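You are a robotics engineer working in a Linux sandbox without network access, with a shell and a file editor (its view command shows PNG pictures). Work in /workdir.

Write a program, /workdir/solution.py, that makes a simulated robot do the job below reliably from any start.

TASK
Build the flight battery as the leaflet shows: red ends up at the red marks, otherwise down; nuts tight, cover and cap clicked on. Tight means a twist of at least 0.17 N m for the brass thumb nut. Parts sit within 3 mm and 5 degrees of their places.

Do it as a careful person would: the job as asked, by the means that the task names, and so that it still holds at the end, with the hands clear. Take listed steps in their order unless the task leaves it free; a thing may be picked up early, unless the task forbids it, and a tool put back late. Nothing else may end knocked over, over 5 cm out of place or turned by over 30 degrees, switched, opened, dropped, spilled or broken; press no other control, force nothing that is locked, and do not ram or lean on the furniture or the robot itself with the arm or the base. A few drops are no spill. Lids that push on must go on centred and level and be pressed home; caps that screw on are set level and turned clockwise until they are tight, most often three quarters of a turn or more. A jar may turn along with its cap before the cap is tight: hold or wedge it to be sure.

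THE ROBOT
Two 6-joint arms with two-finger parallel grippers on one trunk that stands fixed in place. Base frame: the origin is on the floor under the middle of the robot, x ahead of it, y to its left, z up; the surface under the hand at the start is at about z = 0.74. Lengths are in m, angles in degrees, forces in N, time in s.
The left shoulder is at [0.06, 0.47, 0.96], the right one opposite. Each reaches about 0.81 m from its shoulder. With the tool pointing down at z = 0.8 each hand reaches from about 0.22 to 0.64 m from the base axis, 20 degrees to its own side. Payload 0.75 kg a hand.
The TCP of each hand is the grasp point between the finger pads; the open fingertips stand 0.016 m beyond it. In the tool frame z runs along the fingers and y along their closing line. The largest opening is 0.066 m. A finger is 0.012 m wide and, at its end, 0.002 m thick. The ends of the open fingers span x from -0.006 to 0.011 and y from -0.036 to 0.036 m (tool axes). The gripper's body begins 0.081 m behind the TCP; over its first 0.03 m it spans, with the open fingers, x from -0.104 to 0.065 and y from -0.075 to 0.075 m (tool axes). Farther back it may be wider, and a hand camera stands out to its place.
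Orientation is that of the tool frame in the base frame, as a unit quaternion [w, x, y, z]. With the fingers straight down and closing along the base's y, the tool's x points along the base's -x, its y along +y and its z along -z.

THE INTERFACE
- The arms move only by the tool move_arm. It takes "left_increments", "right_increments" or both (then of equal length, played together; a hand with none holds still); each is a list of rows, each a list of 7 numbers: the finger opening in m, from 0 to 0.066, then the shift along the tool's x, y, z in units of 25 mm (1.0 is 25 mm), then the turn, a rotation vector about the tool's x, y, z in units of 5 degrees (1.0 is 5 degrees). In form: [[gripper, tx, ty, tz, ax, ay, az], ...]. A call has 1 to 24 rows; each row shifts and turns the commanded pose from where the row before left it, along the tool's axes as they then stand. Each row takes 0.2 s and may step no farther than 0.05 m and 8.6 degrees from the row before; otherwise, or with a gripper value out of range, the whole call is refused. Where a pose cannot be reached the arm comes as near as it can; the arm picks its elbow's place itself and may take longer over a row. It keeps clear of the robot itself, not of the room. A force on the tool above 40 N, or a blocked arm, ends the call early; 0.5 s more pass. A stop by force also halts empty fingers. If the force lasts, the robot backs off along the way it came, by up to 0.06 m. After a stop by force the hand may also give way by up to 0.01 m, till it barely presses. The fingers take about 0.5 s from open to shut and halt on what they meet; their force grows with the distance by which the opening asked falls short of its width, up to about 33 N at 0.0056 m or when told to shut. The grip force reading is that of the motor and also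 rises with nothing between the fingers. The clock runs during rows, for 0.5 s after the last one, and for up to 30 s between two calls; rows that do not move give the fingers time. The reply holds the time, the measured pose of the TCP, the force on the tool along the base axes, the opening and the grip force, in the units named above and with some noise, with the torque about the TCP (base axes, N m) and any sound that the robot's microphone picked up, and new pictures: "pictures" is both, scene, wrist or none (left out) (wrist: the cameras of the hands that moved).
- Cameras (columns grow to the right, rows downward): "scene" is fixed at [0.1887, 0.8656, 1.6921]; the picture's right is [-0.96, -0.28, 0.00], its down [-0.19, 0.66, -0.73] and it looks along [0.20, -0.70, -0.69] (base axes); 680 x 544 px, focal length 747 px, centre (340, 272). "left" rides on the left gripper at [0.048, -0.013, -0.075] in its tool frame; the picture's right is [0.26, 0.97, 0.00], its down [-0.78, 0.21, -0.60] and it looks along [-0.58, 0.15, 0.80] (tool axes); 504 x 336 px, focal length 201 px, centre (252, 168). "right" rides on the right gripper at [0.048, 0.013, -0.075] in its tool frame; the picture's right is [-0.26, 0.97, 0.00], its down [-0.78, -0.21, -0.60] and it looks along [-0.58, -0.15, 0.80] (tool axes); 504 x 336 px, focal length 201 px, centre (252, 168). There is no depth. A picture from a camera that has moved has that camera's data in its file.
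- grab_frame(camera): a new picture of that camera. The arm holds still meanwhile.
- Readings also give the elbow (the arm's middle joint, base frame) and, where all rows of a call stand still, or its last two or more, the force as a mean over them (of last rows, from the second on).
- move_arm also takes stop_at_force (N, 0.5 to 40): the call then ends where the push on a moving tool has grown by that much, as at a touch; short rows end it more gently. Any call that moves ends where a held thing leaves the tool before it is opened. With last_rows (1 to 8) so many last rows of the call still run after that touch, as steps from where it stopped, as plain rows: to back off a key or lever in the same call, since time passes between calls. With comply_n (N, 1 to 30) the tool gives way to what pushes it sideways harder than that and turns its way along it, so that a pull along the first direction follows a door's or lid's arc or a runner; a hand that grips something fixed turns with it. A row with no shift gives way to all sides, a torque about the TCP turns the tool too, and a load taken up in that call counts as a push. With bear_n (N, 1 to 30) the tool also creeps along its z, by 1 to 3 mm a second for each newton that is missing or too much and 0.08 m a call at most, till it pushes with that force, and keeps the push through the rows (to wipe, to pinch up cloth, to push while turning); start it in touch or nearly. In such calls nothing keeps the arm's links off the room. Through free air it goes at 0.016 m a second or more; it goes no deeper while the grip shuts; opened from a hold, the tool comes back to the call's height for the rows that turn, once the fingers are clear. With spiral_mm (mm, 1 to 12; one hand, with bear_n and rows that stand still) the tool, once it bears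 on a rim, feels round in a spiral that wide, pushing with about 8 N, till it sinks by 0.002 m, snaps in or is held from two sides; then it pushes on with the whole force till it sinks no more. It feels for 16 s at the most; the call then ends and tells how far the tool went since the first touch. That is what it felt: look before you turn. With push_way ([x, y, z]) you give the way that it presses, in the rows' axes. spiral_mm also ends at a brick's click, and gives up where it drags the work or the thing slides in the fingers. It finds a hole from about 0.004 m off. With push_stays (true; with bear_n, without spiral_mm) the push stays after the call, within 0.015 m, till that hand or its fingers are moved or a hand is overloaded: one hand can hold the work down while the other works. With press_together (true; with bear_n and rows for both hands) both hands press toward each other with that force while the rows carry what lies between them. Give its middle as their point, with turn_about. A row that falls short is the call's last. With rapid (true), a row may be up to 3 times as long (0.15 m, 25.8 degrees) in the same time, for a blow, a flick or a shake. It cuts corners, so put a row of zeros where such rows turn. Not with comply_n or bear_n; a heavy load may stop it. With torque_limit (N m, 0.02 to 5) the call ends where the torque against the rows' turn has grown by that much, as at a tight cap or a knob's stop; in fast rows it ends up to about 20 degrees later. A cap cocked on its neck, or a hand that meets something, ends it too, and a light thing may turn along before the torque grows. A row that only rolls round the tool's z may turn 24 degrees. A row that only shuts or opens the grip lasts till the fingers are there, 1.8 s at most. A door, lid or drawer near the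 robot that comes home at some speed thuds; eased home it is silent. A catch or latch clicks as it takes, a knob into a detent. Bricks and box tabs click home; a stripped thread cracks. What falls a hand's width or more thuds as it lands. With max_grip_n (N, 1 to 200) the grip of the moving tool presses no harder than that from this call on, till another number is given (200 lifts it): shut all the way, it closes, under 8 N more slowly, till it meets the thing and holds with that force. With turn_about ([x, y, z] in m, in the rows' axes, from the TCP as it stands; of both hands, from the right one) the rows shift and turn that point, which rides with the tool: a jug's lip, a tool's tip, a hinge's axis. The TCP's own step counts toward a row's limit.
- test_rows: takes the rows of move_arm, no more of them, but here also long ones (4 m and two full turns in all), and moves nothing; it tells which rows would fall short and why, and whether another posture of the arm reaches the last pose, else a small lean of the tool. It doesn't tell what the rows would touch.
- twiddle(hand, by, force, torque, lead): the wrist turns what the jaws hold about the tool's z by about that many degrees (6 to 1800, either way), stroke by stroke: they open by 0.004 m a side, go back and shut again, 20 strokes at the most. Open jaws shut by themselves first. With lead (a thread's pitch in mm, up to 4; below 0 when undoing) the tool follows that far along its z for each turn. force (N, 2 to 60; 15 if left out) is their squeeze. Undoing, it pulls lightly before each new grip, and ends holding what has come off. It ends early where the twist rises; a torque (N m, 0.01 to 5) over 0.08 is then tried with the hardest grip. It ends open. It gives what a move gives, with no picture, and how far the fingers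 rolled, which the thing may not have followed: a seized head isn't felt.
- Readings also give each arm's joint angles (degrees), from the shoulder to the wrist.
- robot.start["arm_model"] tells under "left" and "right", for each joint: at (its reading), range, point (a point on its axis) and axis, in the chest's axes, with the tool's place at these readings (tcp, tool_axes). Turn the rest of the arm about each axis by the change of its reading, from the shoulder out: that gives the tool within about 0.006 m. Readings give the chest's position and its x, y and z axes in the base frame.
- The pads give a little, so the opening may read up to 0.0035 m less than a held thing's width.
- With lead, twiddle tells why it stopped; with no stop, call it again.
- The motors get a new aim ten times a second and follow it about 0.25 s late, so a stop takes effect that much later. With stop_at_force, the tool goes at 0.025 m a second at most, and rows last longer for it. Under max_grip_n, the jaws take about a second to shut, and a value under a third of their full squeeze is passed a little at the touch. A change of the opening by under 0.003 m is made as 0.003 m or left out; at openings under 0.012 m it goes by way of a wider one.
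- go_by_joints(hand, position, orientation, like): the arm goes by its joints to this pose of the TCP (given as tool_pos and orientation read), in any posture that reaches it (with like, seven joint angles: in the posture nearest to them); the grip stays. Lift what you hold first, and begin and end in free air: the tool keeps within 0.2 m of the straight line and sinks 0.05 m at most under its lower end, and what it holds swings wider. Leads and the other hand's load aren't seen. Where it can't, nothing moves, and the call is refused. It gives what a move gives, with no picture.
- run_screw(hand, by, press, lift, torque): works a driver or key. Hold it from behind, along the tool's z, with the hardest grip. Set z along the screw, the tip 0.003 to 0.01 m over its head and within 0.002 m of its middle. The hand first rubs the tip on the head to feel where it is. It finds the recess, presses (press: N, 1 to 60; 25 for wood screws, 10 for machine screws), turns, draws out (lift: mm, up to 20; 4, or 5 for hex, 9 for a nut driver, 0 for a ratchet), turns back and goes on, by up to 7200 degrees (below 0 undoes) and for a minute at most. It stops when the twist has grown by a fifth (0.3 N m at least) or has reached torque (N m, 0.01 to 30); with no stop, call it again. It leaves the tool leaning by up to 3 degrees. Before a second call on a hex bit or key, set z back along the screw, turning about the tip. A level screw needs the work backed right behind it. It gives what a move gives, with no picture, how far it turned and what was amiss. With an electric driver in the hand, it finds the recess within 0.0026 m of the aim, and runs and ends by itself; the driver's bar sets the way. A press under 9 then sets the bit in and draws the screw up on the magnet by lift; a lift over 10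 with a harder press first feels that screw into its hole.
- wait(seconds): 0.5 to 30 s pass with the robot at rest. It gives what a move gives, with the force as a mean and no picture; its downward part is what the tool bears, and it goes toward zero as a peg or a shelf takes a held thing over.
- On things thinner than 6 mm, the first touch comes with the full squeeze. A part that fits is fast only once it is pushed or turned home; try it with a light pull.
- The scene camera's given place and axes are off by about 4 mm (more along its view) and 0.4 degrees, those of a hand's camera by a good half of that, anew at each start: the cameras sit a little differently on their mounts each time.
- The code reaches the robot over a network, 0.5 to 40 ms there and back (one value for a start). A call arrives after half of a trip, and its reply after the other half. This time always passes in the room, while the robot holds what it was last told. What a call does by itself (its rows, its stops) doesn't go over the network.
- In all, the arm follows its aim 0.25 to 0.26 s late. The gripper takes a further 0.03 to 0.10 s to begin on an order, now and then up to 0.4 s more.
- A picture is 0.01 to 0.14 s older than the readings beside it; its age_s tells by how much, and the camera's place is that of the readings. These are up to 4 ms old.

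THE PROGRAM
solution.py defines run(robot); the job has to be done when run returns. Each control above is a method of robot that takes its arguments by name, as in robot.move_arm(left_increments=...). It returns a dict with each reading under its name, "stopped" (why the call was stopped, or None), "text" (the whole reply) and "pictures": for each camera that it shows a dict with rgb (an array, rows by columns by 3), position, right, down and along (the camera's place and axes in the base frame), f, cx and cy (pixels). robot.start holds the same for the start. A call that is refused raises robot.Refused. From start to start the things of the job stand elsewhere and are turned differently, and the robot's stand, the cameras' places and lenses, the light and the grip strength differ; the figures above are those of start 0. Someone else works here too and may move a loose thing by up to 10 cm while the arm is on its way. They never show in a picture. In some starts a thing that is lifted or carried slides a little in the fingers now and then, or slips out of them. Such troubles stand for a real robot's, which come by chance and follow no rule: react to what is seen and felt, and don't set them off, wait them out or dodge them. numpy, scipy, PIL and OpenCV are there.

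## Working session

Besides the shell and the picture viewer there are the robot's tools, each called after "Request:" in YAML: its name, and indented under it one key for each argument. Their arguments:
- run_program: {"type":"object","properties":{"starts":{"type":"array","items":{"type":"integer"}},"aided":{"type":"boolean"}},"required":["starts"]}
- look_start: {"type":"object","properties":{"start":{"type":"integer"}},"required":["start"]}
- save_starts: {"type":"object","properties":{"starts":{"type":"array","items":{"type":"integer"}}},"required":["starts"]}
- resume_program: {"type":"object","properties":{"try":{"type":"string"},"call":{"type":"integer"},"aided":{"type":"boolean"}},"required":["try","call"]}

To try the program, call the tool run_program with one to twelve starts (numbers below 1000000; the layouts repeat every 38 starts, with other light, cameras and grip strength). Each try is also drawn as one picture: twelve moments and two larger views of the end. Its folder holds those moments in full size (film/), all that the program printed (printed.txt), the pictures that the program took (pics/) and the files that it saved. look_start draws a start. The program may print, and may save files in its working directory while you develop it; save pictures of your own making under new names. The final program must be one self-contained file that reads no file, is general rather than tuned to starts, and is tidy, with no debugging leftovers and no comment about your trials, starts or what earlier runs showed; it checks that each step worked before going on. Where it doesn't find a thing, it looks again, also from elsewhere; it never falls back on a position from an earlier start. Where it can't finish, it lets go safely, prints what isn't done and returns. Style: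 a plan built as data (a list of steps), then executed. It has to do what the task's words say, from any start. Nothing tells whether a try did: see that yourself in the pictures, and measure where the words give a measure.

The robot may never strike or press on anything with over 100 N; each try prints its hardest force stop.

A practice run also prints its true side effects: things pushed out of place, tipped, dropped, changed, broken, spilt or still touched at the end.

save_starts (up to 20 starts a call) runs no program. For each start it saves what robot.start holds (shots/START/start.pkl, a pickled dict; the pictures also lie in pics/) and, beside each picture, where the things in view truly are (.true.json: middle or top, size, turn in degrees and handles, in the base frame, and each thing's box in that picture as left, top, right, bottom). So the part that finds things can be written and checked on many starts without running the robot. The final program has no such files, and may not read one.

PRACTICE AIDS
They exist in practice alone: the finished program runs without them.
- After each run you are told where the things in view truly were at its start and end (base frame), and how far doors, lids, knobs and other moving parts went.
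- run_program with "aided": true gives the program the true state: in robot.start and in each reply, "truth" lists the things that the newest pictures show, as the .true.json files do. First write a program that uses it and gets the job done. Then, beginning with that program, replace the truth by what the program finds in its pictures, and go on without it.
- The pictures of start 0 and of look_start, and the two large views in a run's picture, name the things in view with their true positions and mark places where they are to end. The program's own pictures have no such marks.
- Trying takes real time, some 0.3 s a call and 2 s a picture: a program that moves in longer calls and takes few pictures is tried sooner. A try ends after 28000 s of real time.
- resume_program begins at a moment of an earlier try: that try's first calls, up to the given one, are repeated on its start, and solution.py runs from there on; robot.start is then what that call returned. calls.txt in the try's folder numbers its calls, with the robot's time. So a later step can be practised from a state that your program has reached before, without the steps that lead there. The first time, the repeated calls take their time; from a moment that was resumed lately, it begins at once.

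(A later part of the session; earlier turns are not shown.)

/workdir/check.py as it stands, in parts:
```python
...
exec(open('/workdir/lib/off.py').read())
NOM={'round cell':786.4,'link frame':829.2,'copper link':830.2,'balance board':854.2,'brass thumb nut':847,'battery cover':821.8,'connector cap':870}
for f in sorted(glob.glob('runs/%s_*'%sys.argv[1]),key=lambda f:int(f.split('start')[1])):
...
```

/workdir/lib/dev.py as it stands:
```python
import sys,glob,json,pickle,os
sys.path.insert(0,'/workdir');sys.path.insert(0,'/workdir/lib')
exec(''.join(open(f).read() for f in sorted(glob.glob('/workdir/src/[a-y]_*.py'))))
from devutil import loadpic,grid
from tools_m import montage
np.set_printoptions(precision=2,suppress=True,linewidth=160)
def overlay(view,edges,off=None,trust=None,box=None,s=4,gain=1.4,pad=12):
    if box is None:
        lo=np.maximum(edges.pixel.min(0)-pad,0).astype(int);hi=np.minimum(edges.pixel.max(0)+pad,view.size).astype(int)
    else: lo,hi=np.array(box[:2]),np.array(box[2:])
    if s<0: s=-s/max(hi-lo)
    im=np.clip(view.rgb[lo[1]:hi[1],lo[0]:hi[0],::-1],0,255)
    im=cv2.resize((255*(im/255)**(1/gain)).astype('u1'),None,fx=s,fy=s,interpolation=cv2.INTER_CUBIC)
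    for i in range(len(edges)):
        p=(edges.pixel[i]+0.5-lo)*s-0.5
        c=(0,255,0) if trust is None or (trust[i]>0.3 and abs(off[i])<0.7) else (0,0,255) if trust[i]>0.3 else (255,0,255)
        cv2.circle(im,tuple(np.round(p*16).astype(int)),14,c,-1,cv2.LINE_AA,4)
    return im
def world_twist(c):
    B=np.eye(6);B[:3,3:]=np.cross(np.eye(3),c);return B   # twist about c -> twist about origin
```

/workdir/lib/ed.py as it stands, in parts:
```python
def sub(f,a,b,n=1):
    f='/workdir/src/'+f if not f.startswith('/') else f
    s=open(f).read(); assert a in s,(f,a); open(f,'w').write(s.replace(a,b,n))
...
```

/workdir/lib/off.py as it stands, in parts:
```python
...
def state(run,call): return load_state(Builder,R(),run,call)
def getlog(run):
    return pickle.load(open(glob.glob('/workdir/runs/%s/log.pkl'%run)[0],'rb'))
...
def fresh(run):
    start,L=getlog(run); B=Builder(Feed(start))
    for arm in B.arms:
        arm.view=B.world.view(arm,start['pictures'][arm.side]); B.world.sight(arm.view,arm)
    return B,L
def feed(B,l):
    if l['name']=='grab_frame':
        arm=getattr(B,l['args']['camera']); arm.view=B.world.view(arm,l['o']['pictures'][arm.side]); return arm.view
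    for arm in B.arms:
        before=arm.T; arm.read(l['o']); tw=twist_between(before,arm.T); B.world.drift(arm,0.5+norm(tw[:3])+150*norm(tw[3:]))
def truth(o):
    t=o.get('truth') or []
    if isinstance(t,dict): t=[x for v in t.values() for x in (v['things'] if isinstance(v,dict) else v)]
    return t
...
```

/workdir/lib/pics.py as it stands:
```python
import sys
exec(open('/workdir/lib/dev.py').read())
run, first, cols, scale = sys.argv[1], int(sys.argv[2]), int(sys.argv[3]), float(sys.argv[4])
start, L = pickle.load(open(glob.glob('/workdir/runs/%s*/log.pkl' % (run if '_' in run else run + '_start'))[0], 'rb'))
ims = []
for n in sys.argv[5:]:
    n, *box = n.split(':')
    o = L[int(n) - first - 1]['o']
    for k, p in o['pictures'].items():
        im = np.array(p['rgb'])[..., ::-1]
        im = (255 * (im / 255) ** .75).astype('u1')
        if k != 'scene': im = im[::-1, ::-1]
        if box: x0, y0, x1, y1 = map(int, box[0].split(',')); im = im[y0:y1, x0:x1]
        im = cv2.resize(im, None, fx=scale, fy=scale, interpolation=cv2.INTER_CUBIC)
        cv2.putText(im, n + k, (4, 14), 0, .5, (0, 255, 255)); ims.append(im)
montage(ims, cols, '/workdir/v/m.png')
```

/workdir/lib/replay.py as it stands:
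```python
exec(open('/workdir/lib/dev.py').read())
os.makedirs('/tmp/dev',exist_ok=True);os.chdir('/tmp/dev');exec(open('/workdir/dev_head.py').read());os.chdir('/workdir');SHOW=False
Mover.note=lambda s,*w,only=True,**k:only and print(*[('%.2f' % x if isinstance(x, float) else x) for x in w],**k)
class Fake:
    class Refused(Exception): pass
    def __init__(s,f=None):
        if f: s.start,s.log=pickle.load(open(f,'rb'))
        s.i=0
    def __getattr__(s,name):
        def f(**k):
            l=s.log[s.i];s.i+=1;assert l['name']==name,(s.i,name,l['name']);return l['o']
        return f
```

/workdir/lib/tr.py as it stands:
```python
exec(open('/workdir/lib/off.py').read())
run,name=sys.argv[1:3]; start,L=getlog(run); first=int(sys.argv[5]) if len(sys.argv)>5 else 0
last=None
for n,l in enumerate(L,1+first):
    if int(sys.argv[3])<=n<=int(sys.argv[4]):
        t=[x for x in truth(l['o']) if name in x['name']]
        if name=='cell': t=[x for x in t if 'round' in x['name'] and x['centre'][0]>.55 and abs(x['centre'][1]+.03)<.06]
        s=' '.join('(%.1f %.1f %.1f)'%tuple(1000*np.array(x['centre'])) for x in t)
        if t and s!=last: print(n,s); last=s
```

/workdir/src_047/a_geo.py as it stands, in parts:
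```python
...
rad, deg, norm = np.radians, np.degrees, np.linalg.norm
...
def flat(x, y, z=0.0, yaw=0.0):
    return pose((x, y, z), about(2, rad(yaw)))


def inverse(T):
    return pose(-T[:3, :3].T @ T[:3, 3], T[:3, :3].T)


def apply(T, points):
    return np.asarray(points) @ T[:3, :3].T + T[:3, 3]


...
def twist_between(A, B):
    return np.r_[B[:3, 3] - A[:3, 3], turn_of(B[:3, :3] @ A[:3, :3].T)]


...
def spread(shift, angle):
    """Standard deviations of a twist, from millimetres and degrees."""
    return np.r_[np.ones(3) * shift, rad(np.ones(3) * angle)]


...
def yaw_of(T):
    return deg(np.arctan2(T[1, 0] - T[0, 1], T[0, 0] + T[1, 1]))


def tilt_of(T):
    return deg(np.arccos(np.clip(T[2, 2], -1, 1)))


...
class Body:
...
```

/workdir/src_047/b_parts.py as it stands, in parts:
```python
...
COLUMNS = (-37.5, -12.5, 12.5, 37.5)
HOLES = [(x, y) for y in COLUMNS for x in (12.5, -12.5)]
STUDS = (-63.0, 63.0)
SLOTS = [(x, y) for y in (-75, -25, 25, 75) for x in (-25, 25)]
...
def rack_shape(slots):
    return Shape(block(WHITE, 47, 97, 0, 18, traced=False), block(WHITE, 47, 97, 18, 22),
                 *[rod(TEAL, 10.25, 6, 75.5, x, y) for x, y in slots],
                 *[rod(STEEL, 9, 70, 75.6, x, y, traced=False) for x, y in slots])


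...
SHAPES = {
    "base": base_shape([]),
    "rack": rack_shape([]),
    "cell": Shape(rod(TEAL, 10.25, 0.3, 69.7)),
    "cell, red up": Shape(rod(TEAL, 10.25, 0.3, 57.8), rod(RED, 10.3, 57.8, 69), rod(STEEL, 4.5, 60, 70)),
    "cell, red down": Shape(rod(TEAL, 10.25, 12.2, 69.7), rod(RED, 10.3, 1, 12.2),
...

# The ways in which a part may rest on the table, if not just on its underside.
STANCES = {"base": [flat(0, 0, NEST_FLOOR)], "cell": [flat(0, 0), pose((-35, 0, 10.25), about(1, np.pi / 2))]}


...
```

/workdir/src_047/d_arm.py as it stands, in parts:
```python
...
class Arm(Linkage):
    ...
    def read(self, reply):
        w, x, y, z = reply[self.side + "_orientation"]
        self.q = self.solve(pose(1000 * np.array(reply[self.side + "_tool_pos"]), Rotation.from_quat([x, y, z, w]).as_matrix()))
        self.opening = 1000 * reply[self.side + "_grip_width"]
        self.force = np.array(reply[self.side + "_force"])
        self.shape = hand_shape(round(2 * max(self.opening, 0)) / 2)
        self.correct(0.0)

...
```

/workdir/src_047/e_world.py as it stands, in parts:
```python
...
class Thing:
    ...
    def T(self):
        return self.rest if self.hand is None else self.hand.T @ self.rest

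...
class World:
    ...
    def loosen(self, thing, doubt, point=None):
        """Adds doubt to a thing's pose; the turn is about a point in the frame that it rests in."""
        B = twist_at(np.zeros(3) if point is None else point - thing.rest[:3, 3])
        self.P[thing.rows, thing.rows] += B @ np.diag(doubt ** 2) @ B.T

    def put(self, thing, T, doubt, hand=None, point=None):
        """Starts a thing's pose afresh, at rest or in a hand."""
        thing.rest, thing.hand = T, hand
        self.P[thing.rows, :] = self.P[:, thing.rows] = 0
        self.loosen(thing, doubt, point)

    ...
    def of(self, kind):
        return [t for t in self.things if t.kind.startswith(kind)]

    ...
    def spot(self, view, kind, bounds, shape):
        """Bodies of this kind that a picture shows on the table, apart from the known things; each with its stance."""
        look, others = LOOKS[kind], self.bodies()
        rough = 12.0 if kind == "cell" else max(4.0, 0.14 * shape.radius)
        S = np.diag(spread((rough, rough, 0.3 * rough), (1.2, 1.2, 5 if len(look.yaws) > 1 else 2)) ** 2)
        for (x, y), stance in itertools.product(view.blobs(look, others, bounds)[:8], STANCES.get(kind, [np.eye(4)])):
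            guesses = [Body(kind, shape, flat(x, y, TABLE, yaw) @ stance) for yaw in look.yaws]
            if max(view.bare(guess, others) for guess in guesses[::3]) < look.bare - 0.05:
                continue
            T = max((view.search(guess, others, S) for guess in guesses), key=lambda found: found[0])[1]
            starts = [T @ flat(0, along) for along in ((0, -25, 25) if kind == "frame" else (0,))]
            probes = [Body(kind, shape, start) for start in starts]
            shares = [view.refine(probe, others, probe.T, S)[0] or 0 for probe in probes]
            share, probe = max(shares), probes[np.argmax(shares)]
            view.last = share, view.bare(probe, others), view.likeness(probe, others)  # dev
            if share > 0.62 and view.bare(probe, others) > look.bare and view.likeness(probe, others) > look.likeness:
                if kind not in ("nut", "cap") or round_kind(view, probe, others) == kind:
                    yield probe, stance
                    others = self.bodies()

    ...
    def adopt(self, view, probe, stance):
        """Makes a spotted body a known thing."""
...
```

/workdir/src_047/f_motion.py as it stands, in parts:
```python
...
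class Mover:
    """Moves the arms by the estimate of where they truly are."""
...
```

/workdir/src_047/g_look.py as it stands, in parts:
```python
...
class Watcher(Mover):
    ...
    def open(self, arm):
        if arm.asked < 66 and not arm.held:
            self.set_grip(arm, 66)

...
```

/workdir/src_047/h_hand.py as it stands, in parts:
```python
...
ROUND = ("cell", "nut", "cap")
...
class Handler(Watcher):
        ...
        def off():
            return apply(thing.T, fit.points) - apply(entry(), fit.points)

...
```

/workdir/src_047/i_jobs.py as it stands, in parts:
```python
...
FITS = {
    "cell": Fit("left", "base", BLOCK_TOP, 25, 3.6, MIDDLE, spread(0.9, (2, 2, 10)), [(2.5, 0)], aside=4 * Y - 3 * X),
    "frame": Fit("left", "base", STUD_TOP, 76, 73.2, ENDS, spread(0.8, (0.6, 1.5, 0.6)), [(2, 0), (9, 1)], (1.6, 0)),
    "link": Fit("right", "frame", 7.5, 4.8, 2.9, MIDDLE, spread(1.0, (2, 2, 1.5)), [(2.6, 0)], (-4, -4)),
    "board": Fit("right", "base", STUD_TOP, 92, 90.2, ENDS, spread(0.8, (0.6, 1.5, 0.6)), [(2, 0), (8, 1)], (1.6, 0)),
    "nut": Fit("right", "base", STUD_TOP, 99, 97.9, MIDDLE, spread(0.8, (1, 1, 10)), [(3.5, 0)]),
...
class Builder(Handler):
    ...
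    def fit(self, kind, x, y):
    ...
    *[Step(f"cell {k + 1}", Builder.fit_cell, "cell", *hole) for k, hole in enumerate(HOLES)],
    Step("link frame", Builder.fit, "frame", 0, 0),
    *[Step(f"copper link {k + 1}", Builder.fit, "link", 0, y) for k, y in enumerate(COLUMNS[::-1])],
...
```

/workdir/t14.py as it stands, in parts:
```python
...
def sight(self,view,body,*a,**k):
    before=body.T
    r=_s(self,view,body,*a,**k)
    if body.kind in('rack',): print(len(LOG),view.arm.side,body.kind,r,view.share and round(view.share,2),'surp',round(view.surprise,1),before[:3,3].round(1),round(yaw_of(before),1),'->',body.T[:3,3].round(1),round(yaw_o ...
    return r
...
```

View /workdir/v/m.png

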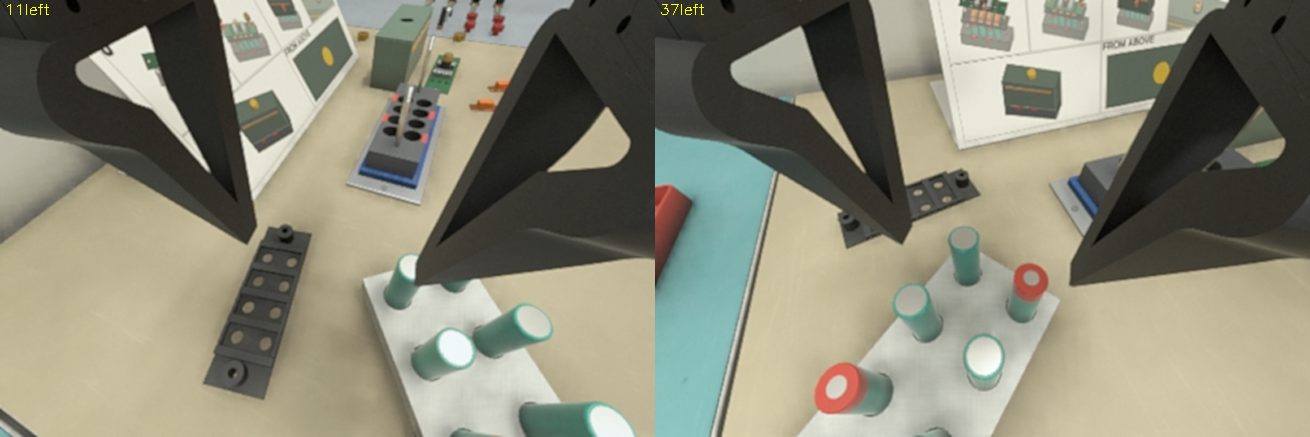

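```bash
cd /workdir && cat moved.py; cat > rackfit.py <<'EOF'
"""Offline: spot the rack in the first pictures of each run and compare with the truth."""
exec(open('/workdir/lib/off.py').read())
import multiprocessing as mp
Mover.note=lambda *a,**k:None
def one(run):
    try: start,L=getlog(run)
    except Exception: return ''
    cs=[1000*np.array(t['centre']) for o in [start]+[l['o'] for l in L[:30]] for t in truth(o) if t['name']=='round cell']
    cs=np.unique(np.round(cs),axis=0)
    if not len(cs): return run+' no truth'
    cs=[1000*np.array(t['centre']) for t in truth(start) if t['name']=='round cell']
    mid=np.mean(cs,0) if len(cs)==8 else None
    B,L=fresh(run); W=B.world; out=[]
    for k,l in enumerate(L[:48]):
        v=feed(B,l)
        if v is None: continue
        if not W.things:
            for p,s in W.spot(v,'base',((270,800),(-440,380)),SHAPES['base']): W.adopt(v,p,s); break
            if not W.things: continue
        W.sight(v,W.base)
        for p,s in W.spot(v,'rack',((270,800),(-440,380)),rack_shape(SLOTS)):
            if norm(p.T[:3,3]-v.eye)<430:
                e=norm((p.T[:3,3]-mid)[:2]) if mid is not None else -1
                out.append('%s%d%s e%.0f s%.2f b%.2f'%('**' if e>20 else '',k+1,v.arm.side[0],e,v.last[0],v.last[1]))
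    return run+': '+' | '.join(out)
if __name__=='__main__':
    runs=[d.split('/')[-1] for a in sys.argv[1:] for d in sorted(glob.glob('/workdir/runs/%s*'%a))]
    with mp.Pool(os.cpu_count()) as p:
        for r in p.imap(one,runs): print(r,flush=True)
EOF
nproc; time OMP_NUM_THREADS=1 python3 rackfit.py 047 045
```

```text
exec(open('/workdir/lib/off.py').read())
import re
for d in sorted(glob.glob('runs/04[0-245-9]_start*')+glob.glob('runs/05*_start*')):
    if len(sys.argv)>1 and sys.argv[1] not in d: continue
    run=d[5:]
    ev=[l.strip() for l in open(d+'/notes.txt') if re.search(r'^\d+ (gone|forget)',l)]
    if not ev: continue
    start,L=getlog(run); prev=None; out=[]
    for n,l in enumerate(L,1):
        o=l['o']
        if l['name']=='grab_frame' or not truth(o): continue
        cur=[(t['name'],1000*np.array(t['centre'])) for t in truth(o)]; hands=[1000*np.array(o[s+'_tool_pos']) for s in('left','right')]
        if prev and [c[0] for c in cur]==[c[0] for c in prev[0]]:
            for (k,a),(_,b) in zip(prev[0],cur):
                if norm(a-b)>12 and abs(a[2]-b[2])<3 and a[2]<790 and min(norm(h-a) for h in prev[1])>45:
                    out.append('call %d %s by %d, hand %d->%d'%(n,k,norm(a-b),min(norm(h-a) for h in prev[1]),min(norm(h-a) for h in hands)))
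        prev=cur,hands
    print(run,[' '.join(e.split()[:3]) for e in ev],out)
2
047_start27: **19l e47 s0.66 b0.76 | 34l e5 s0.78 b0.81 | 38l e5 s0.84 b1.00 | 47r e4 s0.93 b0.58
047_start49: 5r e7 s0.94 b0.54 | 26l e2 s0.89 b0.59 | 37l e1 s0.70 b0.89 | **42l e51 s0.74 b0.63
047_start53: 25l e2 s0.87 b0.91 | 39l e1 s0.84 b0.80
047_start54: **18l e50 s0.64 b0.71 | 26l e4 s0.82 b0.69 | 28l e4 s0.87 b0.84 | 36l e4 s0.75 b0.74 | 40l e4 s0.80 b1.00 | 44l e4 s0.86 b0.88
047_start57: 5r e7 s0.92 b0.51 | 21r e9 s0.84 b0.93 | 33l e5 s0.81 b0.82 | **36l e49 s0.65 b0.58
047_start60: 11l e9 s0.81 b0.85 | 21r e9 s0.92 b0.52 | 33l e10 s0.82 b0.89 | **37l e46 s0.64 b0.63
047_start62: 5r e12 s0.92 b0.69 | 30l e4 s0.93 b0.82 | 32r e5 s0.82 b1.00 | 37r e4 s0.91 b0.56 | 39l e3 s0.85 b0.84 | **44l e47 s0.73 b0.61 | **46l e47 s0.63 b0.67
047_start76: 11l e2 s0.92 b0.80 | 35l e4 s0.81 b0.82 | **38l e52 s0.62 b0.61
047_start77: **11l e47 s0.65 b0.64 | 41l e4 s0.75 b0.88 | 45l e4 s0.86 b1.00
047_start78: 16l e1 s0.83 b0.79 | **32l e50 s0.68 b0.59
047_start79: 11l e3 s0.84 b0.94 | 24l e2 s0.76 b0.84 | 26l e2 s0.81 b0.82 | **29l e50 s0.71 b0.63
047_start80: 15l e6 s0.89 b0.97 | 24l e6 s0.76 b0.92 | 26l e6 s0.78 b0.86
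045_start23: 15l e7 s0.91 b0.84 | **32l e53 s0.72 b0.63
045_start24: 5r e14 s0.92 b0.69 | 27r e4 s0.92 b0.56 | 29l e4 s0.79 b0.79 | 31l e3 s0.77 b0.81 | **34l e48 s0.65 b0.61
045_start25: 11l e8 s0.88 b0.89 | 34l e6 s0.85 b0.71
045_start27: 20l e7 s0.88 b0.79 | 38l e5 s0.79 b0.79 | **40l e48 s0.65 b1.00 | 42l e5 s0.77 b0.87
045_start42: 15l e4 s0.89 b0.97 | 23l e3 s0.77 b0.92 | 25l e3 s0.78 b0.86 | **28l e51 s0.67 b0.61
045_start45: 11l e3 s0.84 b0.89 | 29l e4 s0.79 b0.77 | **31l e49 s0.64 b1.00 | 33l e4 s0.76 b0.93
045_start49: 5r e7 s0.93 b0.55 | 36l e2 s0.71 b0.88 | 38l e2 s0.79 b0.79 | **41l e52 s0.68 b0.61
045_start53: 26l e3 s0.88 b0.83 | 32l e3 s0.85 b0.78 | 34l e4 s0.81 b0.79
045_start55: 11l e4 s0.92 b0.64 | 26l e4 s0.88 b0.82
045_start57: 5r e8 s0.91 b0.52 | 21r e8 s0.84 b0.93 | 33l e5 s0.77 b0.82 | 35l e6 s0.78 b0.89 | **39l e50 s0.64 b0.57
045_start60: 11l e10 s0.80 b0.85 | 21r e6 s0.92 b0.51
045_start65: 11l e5 s0.87 b0.70 | 27l e4 s0.79 b0.83 | **29l e49 s0.64 b1.00 | 31l e4 s0.76 b0.89
real	2m18.854s
user	4m28.687s
sys	0m1.860s
```

```bash
cd /workdir && python3 - <<'EOF'
exec(open('lib/ed.py').read())
sub('e_world.py','''            starts = [T @ flat(0, along) for along in ((0, -25, 25) if kind == "frame" else (0,))]
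            probes = [Body(kind, shape, start) for start in starts]
''','''            probes = [Body(kind, shape, T @ flat(0, along)) for along in REPEATS.get(kind, [0])]
''')
sub('b_parts.py','''

# The ways in which a part may rest''','''
# Shifts along its length by which a part with a repeating pattern may be mistaken.
REPEATS = {"frame": (0, -25, 25), "rack": (0, -50, 50)}

# The ways in which a part may rest''')
EOF
grep -n "^REPEATS" -B4 -A5 src/b_parts.py; time OMP_NUM_THREADS=1 python3 rackfit.py 047 045; OMP_NUM_THREADS=1 python3 moved.py 047
```

```text
84-    "cap": Look((33, 66), (0.48, 1), (40, 999), 8, (200, 1400), 4, (0,)),
85-}
86-
87-# Shifts along its length by which a part with a repeating pattern may be mistaken.
88:REPEATS = {"frame": (0, -25, 25), "rack": (0, -50, 50)}
89-
90-# The ways in which a part may rest on the table, if not just on its underside.
91-STANCES = {"base": [flat(0, 0, NEST_FLOOR)], "cell": [flat(0, 0), pose((-35, 0, 10.25), about(1, np.pi / 2))]}
92-
93-
047_start27: 19l e6 s0.88 b0.76 | 30l e5 s0.79 b0.61 | 34l e5 s0.78 b0.81 | 38l e5 s0.84 b1.00 | 47r e4 s0.93 b0.58
047_start49: 5r e7 s0.94 b0.54 | 26l e2 s0.89 b0.59 | 37l e1 s0.70 b0.89 | 42l e1 s0.87 b0.78 | 44l e1 s0.89 b0.78
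047_start53: 25l e2 s0.87 b0.91 | 39l e1 s0.84 b0.80
047_start54: 18l e1 s0.91 b0.64 | 26l e4 s0.82 b0.69 | 28l e4 s0.87 b0.84 | 36l e4 s0.75 b0.74 | 40l e4 s0.80 b1.00 | 44l e4 s0.86 b0.88
047_start57: 5r e7 s0.92 b0.51 | 21r e9 s0.84 b0.93 | 33l e5 s0.81 b0.82 | 36l e4 s0.86 b0.77 | 38l e4 s0.90 b0.78
047_start60: 11l e9 s0.81 b0.85 | 21r e9 s0.92 b0.52 | 33l e10 s0.82 b0.89 | 37l e8 s0.88 b0.78 | 39l e8 s0.90 b0.78
047_start62: 5r e12 s0.92 b0.69 | 30l e4 s0.93 b0.82 | 32r e5 s0.82 b1.00 | 37r e4 s0.91 b0.56 | 39l e3 s0.85 b0.84 | 44l e4 s0.88 b0.79 | 46l e3 s0.89 b0.79
047_start76: 11l e2 s0.92 b0.80 | 35l e4 s0.81 b0.82 | 38l e3 s0.82 b0.80 | 40l e3 s0.84 b0.79
047_start77: 22l e4 s0.86 b0.54 | 41l e4 s0.75 b0.88 | 45l e4 s0.86 b1.00
047_start78: 16l e1 s0.83 b0.79 | 32l e2 s0.81 b0.76 | 34l e2 s0.87 b0.77
047_start79: 11l e3 s0.84 b0.94 | 24l e2 s0.76 b0.84 | 26l e2 s0.81 b0.82 | 29l e2 s0.89 b0.80 | 31l e2 s0.91 b0.81
047_start80: 15l e6 s0.89 b0.97 | 24l e6 s0.76 b0.92 | 26l e6 s0.78 b0.86 | 29l e6 s0.87 b0.80 | 31l e6 s0.89 b0.79
045_start23: 15l e7 s0.91 b0.84 | 29l e6 s0.81 b0.81 | 32l e7 s0.86 b0.79 | 34l e6 s0.86 b0.80
045_start24: 5r e14 s0.92 b0.69 | 27r e4 s0.92 b0.56 | 29l e4 s0.79 b0.79 | 31l e3 s0.77 b0.81 | 34l e5 s0.83 b0.79 | 36l e5 s0.89 b0.79
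045_start25: 11l e8 s0.88 b0.89 | 34l e6 s0.85 b0.71
045_start27: 20l e7 s0.88 b0.79 | 38l e5 s0.79 b0.79 | 40l e5 s0.87 b0.75 | 42l e5 s0.77 b0.87
045_start42: 15l e4 s0.89 b0.97 | 23l e3 s0.77 b0.92 | 25l e3 s0.78 b0.86 | 28l e5 s0.87 b0.79 | 30l e5 s0.91 b0.80
045_start45: 11l e3 s0.84 b0.89 | 29l e4 s0.79 b0.77 | 31l e4 s0.86 b0.74 | 33l e4 s0.76 b0.93
045_start49: 5r e7 s0.93 b0.55 | 36l e2 s0.71 b0.88 | 38l e2 s0.79 b0.79 | 41l e2 s0.90 b0.79 | 43l e2 s0.89 b0.79
045_start53: 26l e3 s0.88 b0.83 | 32l e3 s0.85 b0.78 | 34l e4 s0.81 b0.79
045_start55: 11l e4 s0.92 b0.64 | 26l e4 s0.88 b0.82
045_start57: 5r e8 s0.91 b0.52 | 21r e8 s0.84 b0.93 | 33l e5 s0.77 b0.82 | 35l e6 s0.78 b0.89 | 39l e5 s0.88 b0.76 | 41l e5 s0.90 b0.79
045_start60: 11l e10 s0.80 b0.85 | 21r e6 s0.92 b0.51 | 34l e7 s0.86 b0.77 | 36l e7 s0.89 b0.77
045_start65: 11l e5 s0.87 b0.70 | 27l e4 s0.79 b0.83 | 29l e5 s0.88 b0.75 | 31l e4 s0.76 b0.89
047_start27 ['166 forget nut'] []
047_start54 ['105 forget nut', '216 forget nut', '284 forget nut', '423 forget nut', '527 forget nut', '595 forget nut', '667 forget nut', '702 forget nut', '738 forget nut', '810 forget nut', '882 forget nut'] []
047_start60 ['395 gone link'] ['call 118 copper link by 61, hand 184->66']
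real	2m39.581s
user	5m6.311s
sys	0m2.122s
```

```bash
cd /workdir && grep -h "forget" runs/047_start54/notes.txt runs/047_start27/notes.txt | head -5; grep -n -E "STATE|TROUBLE" runs/047_start78/notes.txt | tail -24; 
```

```text
105 forget nut [ 585.1  -385.59  740.  ]
216 forget nut [ 585.   -385.06  740.02]
284 forget nut [ 585.02 -384.97  740.  ]
423 forget nut [ 585.01 -384.8   739.84]
527 forget nut [ 585.02 -384.81  739.89]
351:425 STATE lowered
353:429 STATE copper link 3
376:460 STATE lifted
385:471 STATE lowered
387:475 STATE copper link 4
398:488 STATE lifted
411:505 STATE lowered
415:518 TROUBLE balance board the board does not sit in its place
427:538 STATE lifted
438:552 STATE lowered
442:565 TROUBLE balance board the board does not sit in its place
456:587 STATE lifted
471:604 STATE lowered
475:617 TROUBLE balance board the board does not sit in its place
487:637 STATE lifted
500:651 STATE lowered
504:665 TROUBLE balance board the board does not sit in its place
516:685 STATE lifted
530:700 STATE lowered
534:714 TROUBLE balance board the board does not sit in its place
546:734 STATE lifted
557:746 STATE lowered
561:760 TROUBLE balance board the board does not sit in its place
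562:760 STATE end
```

```bash
cd /workdir && sed -n 330,420p runs/047_start78/notes.txt | cut -c1-220; cat tr.py
```

```text
397 hold 0.54 [ 0.    0.   13.07] 45.00
401 seen 0.99 [ 430.02 -208.95  739.92]
403 settle 0 -11.65 403 [ 1.98  2.89  0.    0.74 -0.69  0.56]
404 settle 1 -13.61 404 [ 0.34  1.08  0.    0.13 -0.01  0.12]
405 dipped [-0.99 -2.9  -8.26]
406 settle 0 0.05 406 [-0.34 -0.05  0.05 -0.3   0.05  0.19]
407 at grip 0.99 [ 0.01  0.03 -0.12  0.    0.   -0.  ]
408 shut 10.80 [-0.05  0.63 -0.09  0.   -0.   -0.  ]
409 STATE lifted
411 post [548.77  82.01 906.67] [527.97 167.9  896.93] 0.84 0.98
414 watch right frame 0.84; 414 watch left frame 0.72; 414 link 1.00 [True, True] 0.83 0.78 [ 0.4  -0.3  -1.18] [1.22 0.41 0.07]
417 watch right frame 0.72; 417 watch left frame 0.72; 417 link 0.00 [True, True] 0.90 0.96 [ 0.22  0.14 -0.54] [-0.01  0.56  0.17]
417 settle 0 -9.66 417 [ 2.15 -1.17  0.   -0.47 -0.45  0.1 ]
418 settle 1 -9.37 418 [ 1.47  0.2   0.   -0.43 -0.44  0.25]
419 settle 2 -11.69 419 [-0.95 -0.32  0.   -0.41  0.49  0.08]
420 feel [2.06 0.56 0.22] [ 0.39 -0.66  0.27]
421 feel [ 1.55 -0.87 -0.46] [-0.36 -0.36  0.17]
422 feel [ 2.08 -0.82 -2.29] [ 0.32  0.05 -0.01]
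423 feel [ 1.13 -1.19 -2.61] [0.38 0.77 0.  ]
425 watch right frame 0.75; 425 watch left frame 0.67; 425 link 1.00 [True, True] 0.91 0.96 [-1.28  0.01  0.79] [-0.12 -6.83  0.01]
425 depths 4 [ 2.33 -0.95 -2.26]
425 STATE lowered
429 seated link [False, True] 0.49 0.82 [-0.1  -1.16  1.19] [-0.2  -0.21  0.05]
429 STATE copper link 3
429 choose link -0.16
429 fetch link right 1.20
429 to [ 460. -270.  740.] 1.29
432 seen 0.93 [ 468.01 -276.45  739.95]
434 settle 0 -10.15 434 [ 3.14  1.89  0.    0.45 -0.96  0.32]
435 settle 1 -9.91 435 [ 0.15 -0.07  0.   -0.05 -0.09 -0.33]
436 dipped [-1.91 -0.11 -8.66]
437 settle 0 -1.11 437 [-1.63 -1.29 -1.11 -0.04  0.19 -0.35]
438 settle 1 -0.21 438 [ 0.55  0.53 -0.21  0.24 -0.33  0.25]
439 at grip 0.95 [-0.84 -0.29  0.56 -0.    0.01 -0.01]
440 shut 10.80 [-0.97 -0.76  0.39 -0.01  0.   -0.01]
443 link 1.00 [True, True] 0.96 0.85 [-0.14 -0.1   0.69] [ 0.04 -1.43  0.07]
446 lower [1.79 1.32 2.9 ] [ 0.25 -0.21 -0.19]
447 lower [1.19 1.16 0.16] [ 0.26 -0.08 -0.17]
449 hold 0.44 [ 0.    0.   13.07] 45.00
452 seen 0.98 [ 461.19 -268.55  739.92]
454 settle 0 -10.90 454 [ 3.15  0.88  0.    0.44 -0.71  0.13]
455 settle 1 -10.77 455 [0.35 0.85 0.   0.02 0.32 0.21]
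456 dipped [-0.48 -2.98 -7.31]
457 settle 0 -0.42 457 [-0.63  0.4  -0.42 -0.27 -0.1   0.44]
458 at grip 0.98 [ 0.43  0.03  0.27  0.    0.   -0.01]
459 shut 10.80 [ 0.61  0.18  0.15  0.    0.   -0.01]
460 STATE lifted
462 post [547.56  81.15 914.7 ] [527.26 167.16 904.66] 0.85 0.92
464 watch right frame 0.81; 464 watch left frame 0.69; 464 link 1.00 [True, True] 0.88 0.73 [-0.52 -0.34 -0.57] [ 1.15 -1.24  0.4 ]
467 watch right frame 0.73; 467 watch left frame 0.67; 467 link 0.00 [True, True] 0.84 0.73 [ 0.34  0.1  -0.51] [ 0.04  0.8  -0.02]
467 settle 0 -10.42 467 [ 0.16 -0.23  0.   -0.4  -0.89 -0.01]
468 feel [-0.45 -1.5   0.09] [ 0.24  0.61 -0.28]
469 feel [ 0.08 -1.53 -4.15] [ 0.08  0.76 -0.2 ]
471 watch right frame 0.81; 471 watch left frame 0.69; 471 link 1.00 [True, True] 0.97 0.71 [0.31 0.22 0.12] [-0.45 -0.58 -0.36]
471 depths 2 [-0.17 -0.95 -4.47]
471 STATE lowered
475 seated link [True, True] 0.92 0.98 [-0.24 -0.86 -0.44] [ 0.2  -0.66  0.35]
475 STATE copper link 4
475 choose board 1.10
475 hold 1.10 [ 0.    0.   20.22] 35.00
479 seen 0.87 [ 559.49 -246.61  740.14]
481 settle 0 -10.36 481 [ 2.89  2.2   0.    0.52 -0.53 -0.  ]
482 settle 1 -11.95 482 [ 0.49 -0.11  0.   -0.09  0.45 -0.18]
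483 dipped [-1.05 -0.35 -6.44]
484 settle 0 0.28 484 [ 1.69  0.45  0.28  0.13 -0.14 -0.12]
485 settle 1 -0.79 485 [-0.77 -0.5  -0.79 -0.16  0.61  0.17]
486 at grip 0.74 [ 0.64  0.37  0.6   0.   -0.01 -0.  ]
487 shut 17.70 [ 0.8   0.74  0.54 -0.   -0.01 -0.  ]
488 STATE lifted
491 post [512.46  74.25 922.03] [465.52 141.04 957.38] 0.89 0.95
494 watch right base 0.86; 494 watch left base 0.90; 494 board 1.00 [True, True] 0.74 0.76 [-0.22  0.4   0.27] [-0.54  0.11  0.24]
497 watch right base 0.83; 497 watch left base 0.89; 497 board 0.00 [True, True] 0.74 0.70 [-0.03 -0.03  0.09] [ 0.02 -0.03  0.01]
497 settle 0 -7.50 497 [-0.95 -0.83  0.    0.12  0.26 -0.37]
498 settle 1 -4.10 498 [-1.07  0.82  0.    0.27 -0.23  0.42]
499 settle 2 -3.74 499 [ 0.47  0.75  0.    0.23 -0.5   0.24]
500 feel [-1.21 -1.02 -6.3 ] [-0.22  0.88 -0.02]
501 feel [-0.93 -0.78 -9.61] [-0.09  0.82 -0.16]
503 watch right base 0.80; 503 watch left base 0.90; 503 board 1.00 [True, True] 0.71 0.80 [-0.52 -0.26 -0.07] [ 0.73 -1.75 -0.49]
503 depths 1 [ -0.3   -0.82  -8.05  -0.62  -0.86 -10.15]
504 lower [-1.1  -1.16  1.69] [-0.26  0.15  0.24]
505 lower [0.79 0.55 2.25] [ 0.32 -0.03  0.13]
505 STATE lowered
509 seated board [True, True] 0.80 0.85 [-0.19  0.51  1.4   0.02  0.51  2.35] [-0.35 -6.35  0.11]
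514 seated board [True, True] 0.87 0.78 [-0.05  0.4   1.36  0.02  0.4   2.47] [-0.44 -5.67  0.05]
518 seated board [True, True] 0.85 0.82 [0.28 0.3  1.23 0.31 0.3  2.  ] [-0.28 -5.71  0.02]
518 TROUBLE balance board the board does not sit in its place
520 seated board [True, True] 0.83 0.83 [0.31 0.26 1.29 0.35 0.26 2.11] [-0.31 -5.66  0.03]
524 seated board [True, True] 0.85 0.76 [0.11 0.39 1.4  0.05 0.4  2.51] [-0.45 -5.63 -0.01]
528 seated board [True, True] 0.82 0.83 [0.26 0.38 1.36 0.29 0.39 2.33] [-0.38 -5.73  0.03]
528 choose board 1.19
528 hold 1.19 [ 0.    0.   20.22] 35.00
"""tr.py RUN name side from to: the true pose of the part nearest to a hand, call by call."""
exec(open('/workdir/lib/off.py').read())
run,name,side,a,b=sys.argv[1:6]
start,L=getlog(run)
for n in range(int(a),int(b)+1):
    o=L[n-1]['o']
    if L[n-1]['name']=='grab_frame': continue
    p=1000*np.array(o[side+'_tool_pos'])
    ts=sorted([t for t in truth(o) if name in t['name']],key=lambda t:norm(1000*np.array(t['centre'])-p))[:1]
    print(n,[k[0] for k in L[n-1]['args'] if 'incr' in k],p,'w',o[side+'_grip_width'],o[side+'_finger_force'],'F',o[side+'_force'],[(np.round(1000*np.array(t['centre'])),t.get('tilt'),t.get('yaw')) for t in ts], o.get('heard') or '',(o['stopped'] or '')[:60])
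```

```bash
cd /workdir && OMP_NUM_THREADS=1 python3 tr.py 047_start78 link right 417 430; OMP_NUM_THREADS=1 python3 tr.py 047_start78 frame right 417 430 | cut -c70-; OMP_NUM_THREADS=1 python3 lib/pics.py 047_start78 0 2 1.3 424 425 428 429
```

```text
418 ['r'] [576.3 -60.9 855.6] w 0.0108 27.6 F [-8.3, -7.2, 1.7] [(array([575., -42., 845.]), 5, -90.0)]  
419 ['r'] [578.8 -60.5 857.7] w 0.0108 27.7 F [0.3, 1.6, 1.9] [(array([577., -42., 847.]), 6, -89.0)]  
420 ['r'] [578.7 -61.6 846.4] w 0.0108 28.4 F [1.3, 2.5, 4.7] [(array([577., -43., 835.]), 5, -89.0)]  
421 ['r'] [578.1 -62.5 845.6] w 0.0108 27.4 F [-2.4, -1.4, 6.0] [(array([576., -44., 835.]), 4, -89.0)]  
422 ['r'] [578.8 -62.5 843.9] w 0.0108 27.8 F [1.0, 1.6, 5.4] [(array([578., -44., 833.]), 8, -90.0)]  
423 ['r'] [578.  -62.6 843.7] w 0.0108 27.8 F [-5.4, -4.5, 6.0] [(array([577., -45., 833.]), 8, -90.0)]  
426 ['r'] [577.4 -62.2 841.9] w 0.021 0.0 F [1.2, 2.4, 5.3] [(array([576., -44., 833.]), 7, -90.0)]  
427 ['r'] [576.  -61.5 873.6] w 0.021 0.1 F [2.8, 4.2, -5.0] [(array([576., -44., 833.]), 7, -90.0)]  
430 ['r'] [575.8 -62.2 874. ] w 0.027 0.1 F [-0.5, -1.1, -5.0] [(array([576., -44., 833.]), 7, -90.0)]  
ay([575., -31., 829.]), 0, -90.0)]  
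([575., -31., 829.]), 0, -90.0)]  
([575., -31., 830.]), 0, -90.0)]  
ay([575., -31., 830.]), 0, -90.0)]  
([575., -31., 829.]), 0, -90.0)]  
ay([575., -31., 829.]), 0, -90.0)]  
575., -31., 829.]), 0, -90.0)]  
[575., -31., 829.]), 0, -90.0)]  
y([575., -31., 829.]), 0, -90.0)]  
```

View /workdir/v/m.png

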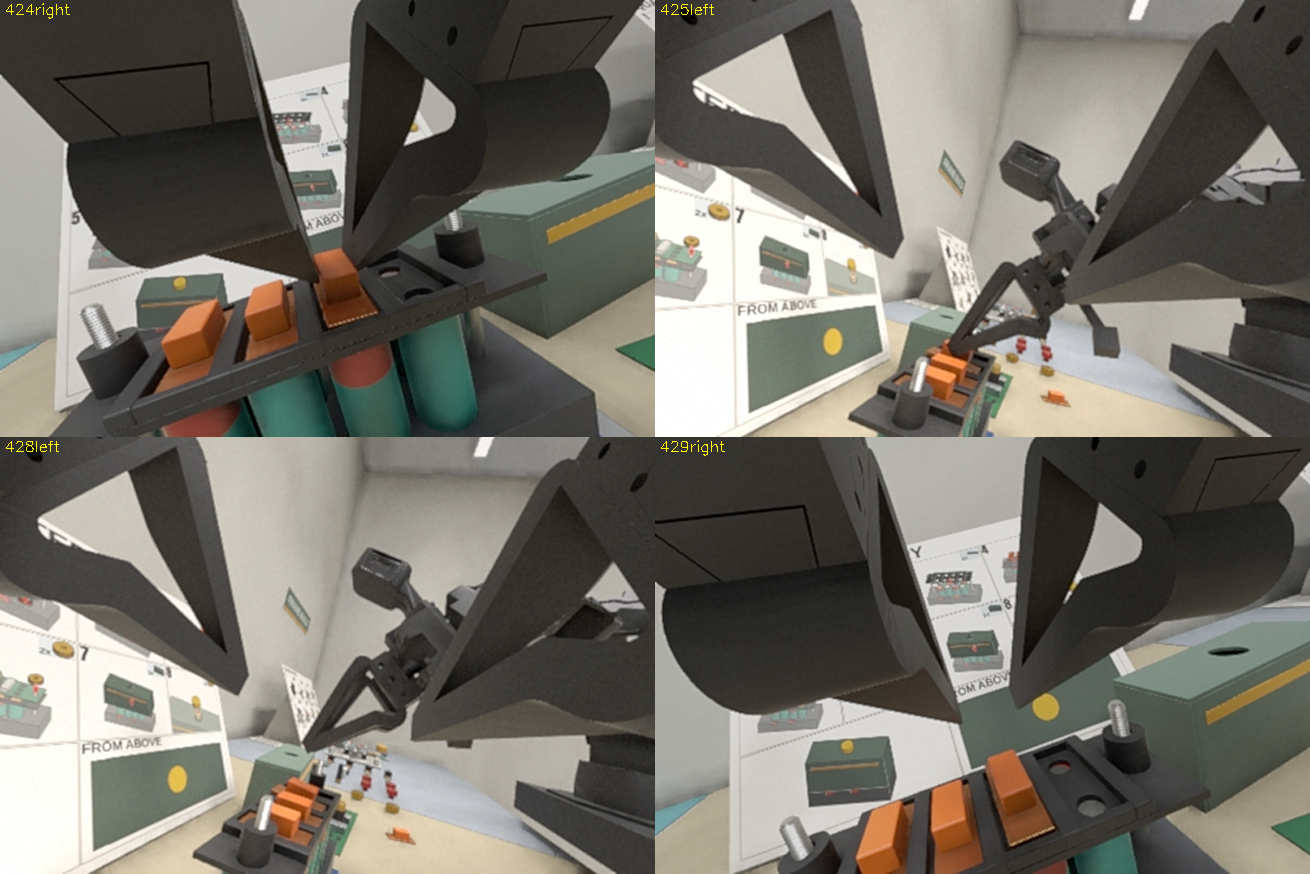

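```bash
cd /workdir && cat runs/04[4-7]_start*/notes.txt | grep -E "^[0-9]+ seated" | sed -E 's/^[0-9]+ seated //; s/, red (up|down)//' | awk '{print $1,$2,$3}' | sort | uniq -c; echo; grep -E "seated link" runs/04[4-7]_start*/notes.txt | grep -v "True, True" | cut -c6-150
```

```text
      1 board [False, True]
     62 board [True, True]
     25 cap [True, True]
      1 cell [False, False]
      3 cell [False, True]
     10 cell [True, False]
     37 cell [True, None]
    221 cell [True, True]
     16 cover [False, True]
      1 cover [True, False]
     39 cover [True, True]
     33 frame [True, True]
      1 link [False, True]
      2 link [True, False]
    123 link [True, True]
      1 nut [False, True]
      1 nut [True, False]
     56 nut [True, True]

044_start21/notes.txt:447 seated link [True, False] 0.96 0.05 [-0.42 -0.08 -0.44] [-0.17  0.31  0.05]
044_start39/notes.txt:382 seated link [True, False] 0.89 0.58 [ 0.37  0.04 -0.22] [-0.41  0.23  0.1 ]
047_start78/notes.txt:429 seated link [False, True] 0.49 0.82 [-0.1  -1.16  1.19] [-0.2  -0.21  0.05]
```

```bash
cd /workdir && cat > insp.py <<'EOF'
"""Offline: redo the inspections that follow 'lowered' states with each prior and compare with the truth."""
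exec(open('/workdir/lib/off.py').read())
import multiprocessing as mp, re
Mover.note=lambda *a,**k:None
KIND=os.environ.get('KIND','link'); NAME={'link':'copper link','cell':'round cell','board':'balance board','frame':'link frame','nut':'brass thumb nut'}[KIND]
def one(run):
    try: start,L=getlog(run)
    except Exception: return []
    out=[]
    for n in [int(l.split()[0]) for l in open('/workdir/runs/%s/notes.txt'%run) if 'STATE lowered' in l]:
        st=pickle.load(open('/workdir/runs/%s/state_%d.pkl'%(run,n),'rb'))
        if not any(t['hand'] and t['kind'].startswith(KIND) for t in st['things']): continue
        res=[]
        for doubt in (spread((0.5, 0.5, 1.5), 1), spread((2, 2, 6), 4), spread(6,12)):
            B=state(run,n); W=B.world
            for a in B.arms: a.read([l for l in L[:n] if l['name']!='grab_frame'][-1]['o'])
            arm=[a for a in B.arms if a.held][0]; th=arm.held; fit=FITS[KIND]; sup=W.of(fit.on)[0]
            p=apply(inverse(sup.T),th.T[:3,3]); spots={'link':[(0,y) for y in COLUMNS],'cell':HOLES,'nut':[(0,y) for y in STUDS]}.get(KIND,[(0,0)])
            x,y=min(spots,key=lambda s:norm(p[:2]-s)); yaw=yaw_of(inverse(sup.T)@th.T); yaw=180*round(yaw/180) if KIND not in ROUND else yaw
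            place=lambda: sup.T@flat(x,y,fit.seat,yaw)
            arm.held=None; W.put(th,place(),spread(.5,1)); views=[]; k=n
            while len(views)<2:
                v=feed(B,L[k]); k+=1
                if v is not None: views.append(v)
            W.loosen(W.base, spread((0.3, 0.3, 0.02), (0.02, 0.02, 0.15)))
            for v in views: W.sight(v,W.base)
            W.put(th,place(),doubt); seen=[W.sight(v,th) for v in views]
            tw=twist_between(place(),th.T)
            res.append('%s %s%s z%+.1f t%.1f'%(''.join(str(s)[0] for s in seen),*['%.2f '%(v.share or 0) for v in views],tw[2],tilt_of(th.T)))
        t=min([t for t in truth(L[k-3]['o']) if t['name']==NAME],key=lambda t:norm(1000*np.array(t['centre'])-place()[:3,3]))
        out.append('%s %d | %s | true z%d t%d'%(run,n,' | '.join(res),1000*t['centre'][2],t['tilt']))
    return out
if __name__=='__main__':
    runs=[d.split('/')[-1] for a in sys.argv[1:] for d in sorted(glob.glob('/workdir/runs/%s*'%a))]
    with mp.Pool(os.cpu_count()) as p:
        for r in p.imap(one,runs):
            for l in r: print(l,flush=True)
EOF
time OMP_NUM_THREADS=1 python3 insp.py 047
```

```text
047_start49 358 | TT 0.94 0.97  z-0.3 t0.2 | TT 0.97 0.97  z-0.2 t0.3 | TT 0.97 0.97  z-0.2 t0.2 | true z830 t0
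047_start49 384 | TT 0.91 0.99  z+0.0 t0.5 | TT 0.96 0.99  z+0.0 t0.5 | TT 0.96 0.99  z+0.1 t0.5 | true z830 t0
047_start49 410 | TT 0.96 0.95  z-0.3 t0.3 | TT 0.93 0.95  z-0.3 t0.1 | TT 1.00 0.94  z-0.3 t0.1 | true z830 t0
047_start49 455 | TT 0.89 0.97  z-0.4 t0.7 | TT 0.89 0.97  z-0.4 t1.1 | TT 0.96 0.97  z-0.4 t1.2 | true z830 t0
047_start53 398 | TT 0.89 1.00  z-0.1 t0.2 | TT 0.94 0.99  z-0.1 t0.3 | TT 1.00 0.99  z-0.1 t0.3 | true z830 t0
047_start53 426 | TT 0.85 1.00  z-0.2 t0.4 | TT 0.92 0.99  z-0.3 t0.4 | TT 0.91 1.00  z-0.2 t0.5 | true z830 t0
047_start53 451 | TT 0.90 0.98  z-0.3 t0.4 | TT 0.94 0.98  z-0.4 t0.6 | TT 0.93 0.98  z-0.5 t0.7 | true z830 t0
047_start53 481 | TT 0.88 0.99  z-0.7 t0.4 | TT 0.88 0.99  z-0.6 t0.5 | TT 0.91 0.99  z-0.6 t0.5 | true z830 t0
047_start57 377 | TT 0.97 0.98  z-0.0 t0.4 | TT 0.97 0.98  z-0.0 t0.5 | TT 1.00 0.97  z-0.0 t0.5 | true z830 t0
047_start57 403 | TT 0.80 0.99  z-0.4 t0.7 | TT 1.00 0.99  z-0.4 t0.8 | TT 0.95 0.98  z-0.5 t0.5 | true z830 t0
047_start57 431 | TT 0.93 0.97  z-0.5 t0.2 | TT 0.96 0.98  z-0.5 t0.4 | TT 0.96 0.97  z-0.5 t0.4 | true z830 t0
047_start57 482 | TT 0.96 0.96  z-0.6 t0.5 | TT 0.96 0.94  z-0.7 t0.8 | TT 0.96 0.94  z-0.7 t0.7 | true z830 t0
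047_start60 327 | TT 0.97 0.97  z-0.2 t0.2 | TT 0.91 0.95  z-0.2 t0.2 | TT 0.94 0.91  z-0.1 t0.5 | true z830 t0
047_start60 358 | TT 0.86 0.98  z-0.0 t0.6 | TT 0.92 0.97  z-0.2 t1.0 | TT 0.92 0.98  z-0.2 t1.0 | true z830 t0
047_start60 386 | TT 0.79 0.96  z+0.1 t0.3 | TT 0.80 0.94  z-0.0 t0.5 | TT 0.80 0.93  z-0.1 t0.4 | true z830 t0
047_start60 420 | TT 0.83 0.96  z-0.5 t0.5 | TT 0.96 0.96  z-0.6 t0.5 | TT 0.93 0.96  z-0.6 t0.6 | true z830 t0
047_start62 382 | TT 0.87 0.98  z-0.0 t0.7 | TT 1.00 0.98  z+0.1 t1.4 | TT 1.00 0.95  z+0.2 t1.6 | true z830 t0
047_start62 409 | TT 1.00 0.99  z-0.1 t0.5 | TT 0.92 0.98  z-0.2 t0.7 | TT 1.00 0.99  z-0.2 t0.7 | true z830 t0
047_start62 436 | TT 0.95 0.95  z-0.7 t0.6 | TT 1.00 0.95  z-0.8 t0.6 | TT 1.00 0.95  z-0.8 t0.7 | true z830 t0
047_start62 481 | TT 0.97 0.98  z-0.7 t0.2 | TT 0.97 0.98  z-0.8 t0.2 | TT 0.97 0.96  z-0.7 t0.6 | true z830 t0
047_start76 355 | TT 0.86 0.98  z-0.1 t0.1 | TT 0.93 0.98  z-0.2 t0.4 | TT 0.84 0.96  z-0.2 t0.4 | true z830 t0
047_start76 384 | TT 0.95 0.97  z+0.1 t0.5 | TT 0.96 0.91  z+0.2 t2.3 | TT 0.96 0.96  z+0.1 t1.0 | true z830 t0
047_start76 409 | TT 0.78 0.91  z-0.5 t0.9 | TT 0.96 0.90  z-0.3 t1.2 | TT 0.92 0.90  z-0.3 t1.0 | true z830 t0
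047_start76 435 | TT 0.91 0.91  z-0.4 t0.3 | TT 0.90 0.94  z-0.4 t0.5 | TT 0.91 0.93  z-0.4 t0.4 | true z830 t0
047_start78 349 | TT 0.97 1.00  z-0.1 t0.2 | TT 0.99 1.00  z-0.1 t0.1 | TT 1.00 1.00  z-0.1 t0.1 | true z830 t0
047_start78 375 | TT 0.92 0.99  z-0.3 t0.2 | TT 1.00 0.98  z-0.3 t0.8 | TT 1.00 0.97  z-0.2 t1.5 | true z830 t0
047_start78 425 | FT 0.49 0.75  z+0.9 t0.2 | TT 0.92 0.90  z+2.1 t6.5 | TT 0.94 0.88  z+2.1 t6.7 | true z833 t7
047_start78 471 | TT 0.92 0.98  z-0.4 t0.5 | TT 0.96 0.96  z-0.5 t0.9 | TT 0.96 0.98  z-0.5 t0.7 | true z830 t0
047_start79 369 | TT 1.00 0.95  z+0.0 t0.2 | TT 1.00 0.96  z-0.0 t0.1 | TT 0.99 0.98  z-0.0 t0.0 | true z830 t0
047_start79 399 | TT 0.85 0.94  z-0.2 t0.3 | TT 0.92 0.97  z-0.3 t0.7 | TT 0.91 0.96  z-0.3 t0.7 | true z830 t0
047_start79 424 | TT 0.96 0.96  z-0.4 t0.2 | TT 1.00 0.97  z-0.4 t0.6 | TT 0.96 0.97  z-0.4 t0.7 | true z830 t0
047_start79 452 | TT 0.92 0.99  z-0.6 t0.5 | TT 1.00 0.99  z-0.6 t0.7 | TT 0.99 0.99  z-0.6 t0.6 | true z830 t0
047_start80 338 | TT 0.96 0.98  z+0.0 t0.3 | TT 0.95 0.98  z+0.0 t0.3 | TT 1.00 0.98  z+0.0 t0.5 | true z830 t0
047_start80 363 | TT 0.95 0.98  z-0.2 t0.7 | TT 1.00 0.98  z-0.2 t0.7 | TT 1.00 0.98  z-0.2 t0.6 | true z830 t0
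047_start80 390 | TT 1.00 0.98  z-0.4 t0.3 | TT 0.96 0.98  z-0.3 t0.6 | TT 0.95 0.99  z-0.3 t0.5 | true z830 t0
047_start80 435 | TT 0.93 0.99  z-0.7 t0.5 | TT 0.96 0.99  z-0.8 t0.5 | TT 0.90 0.98  z-0.7 t0.5 | true z830 t0
real	0m29.088s
user	0m50.023s
sys	0m1.284s
```

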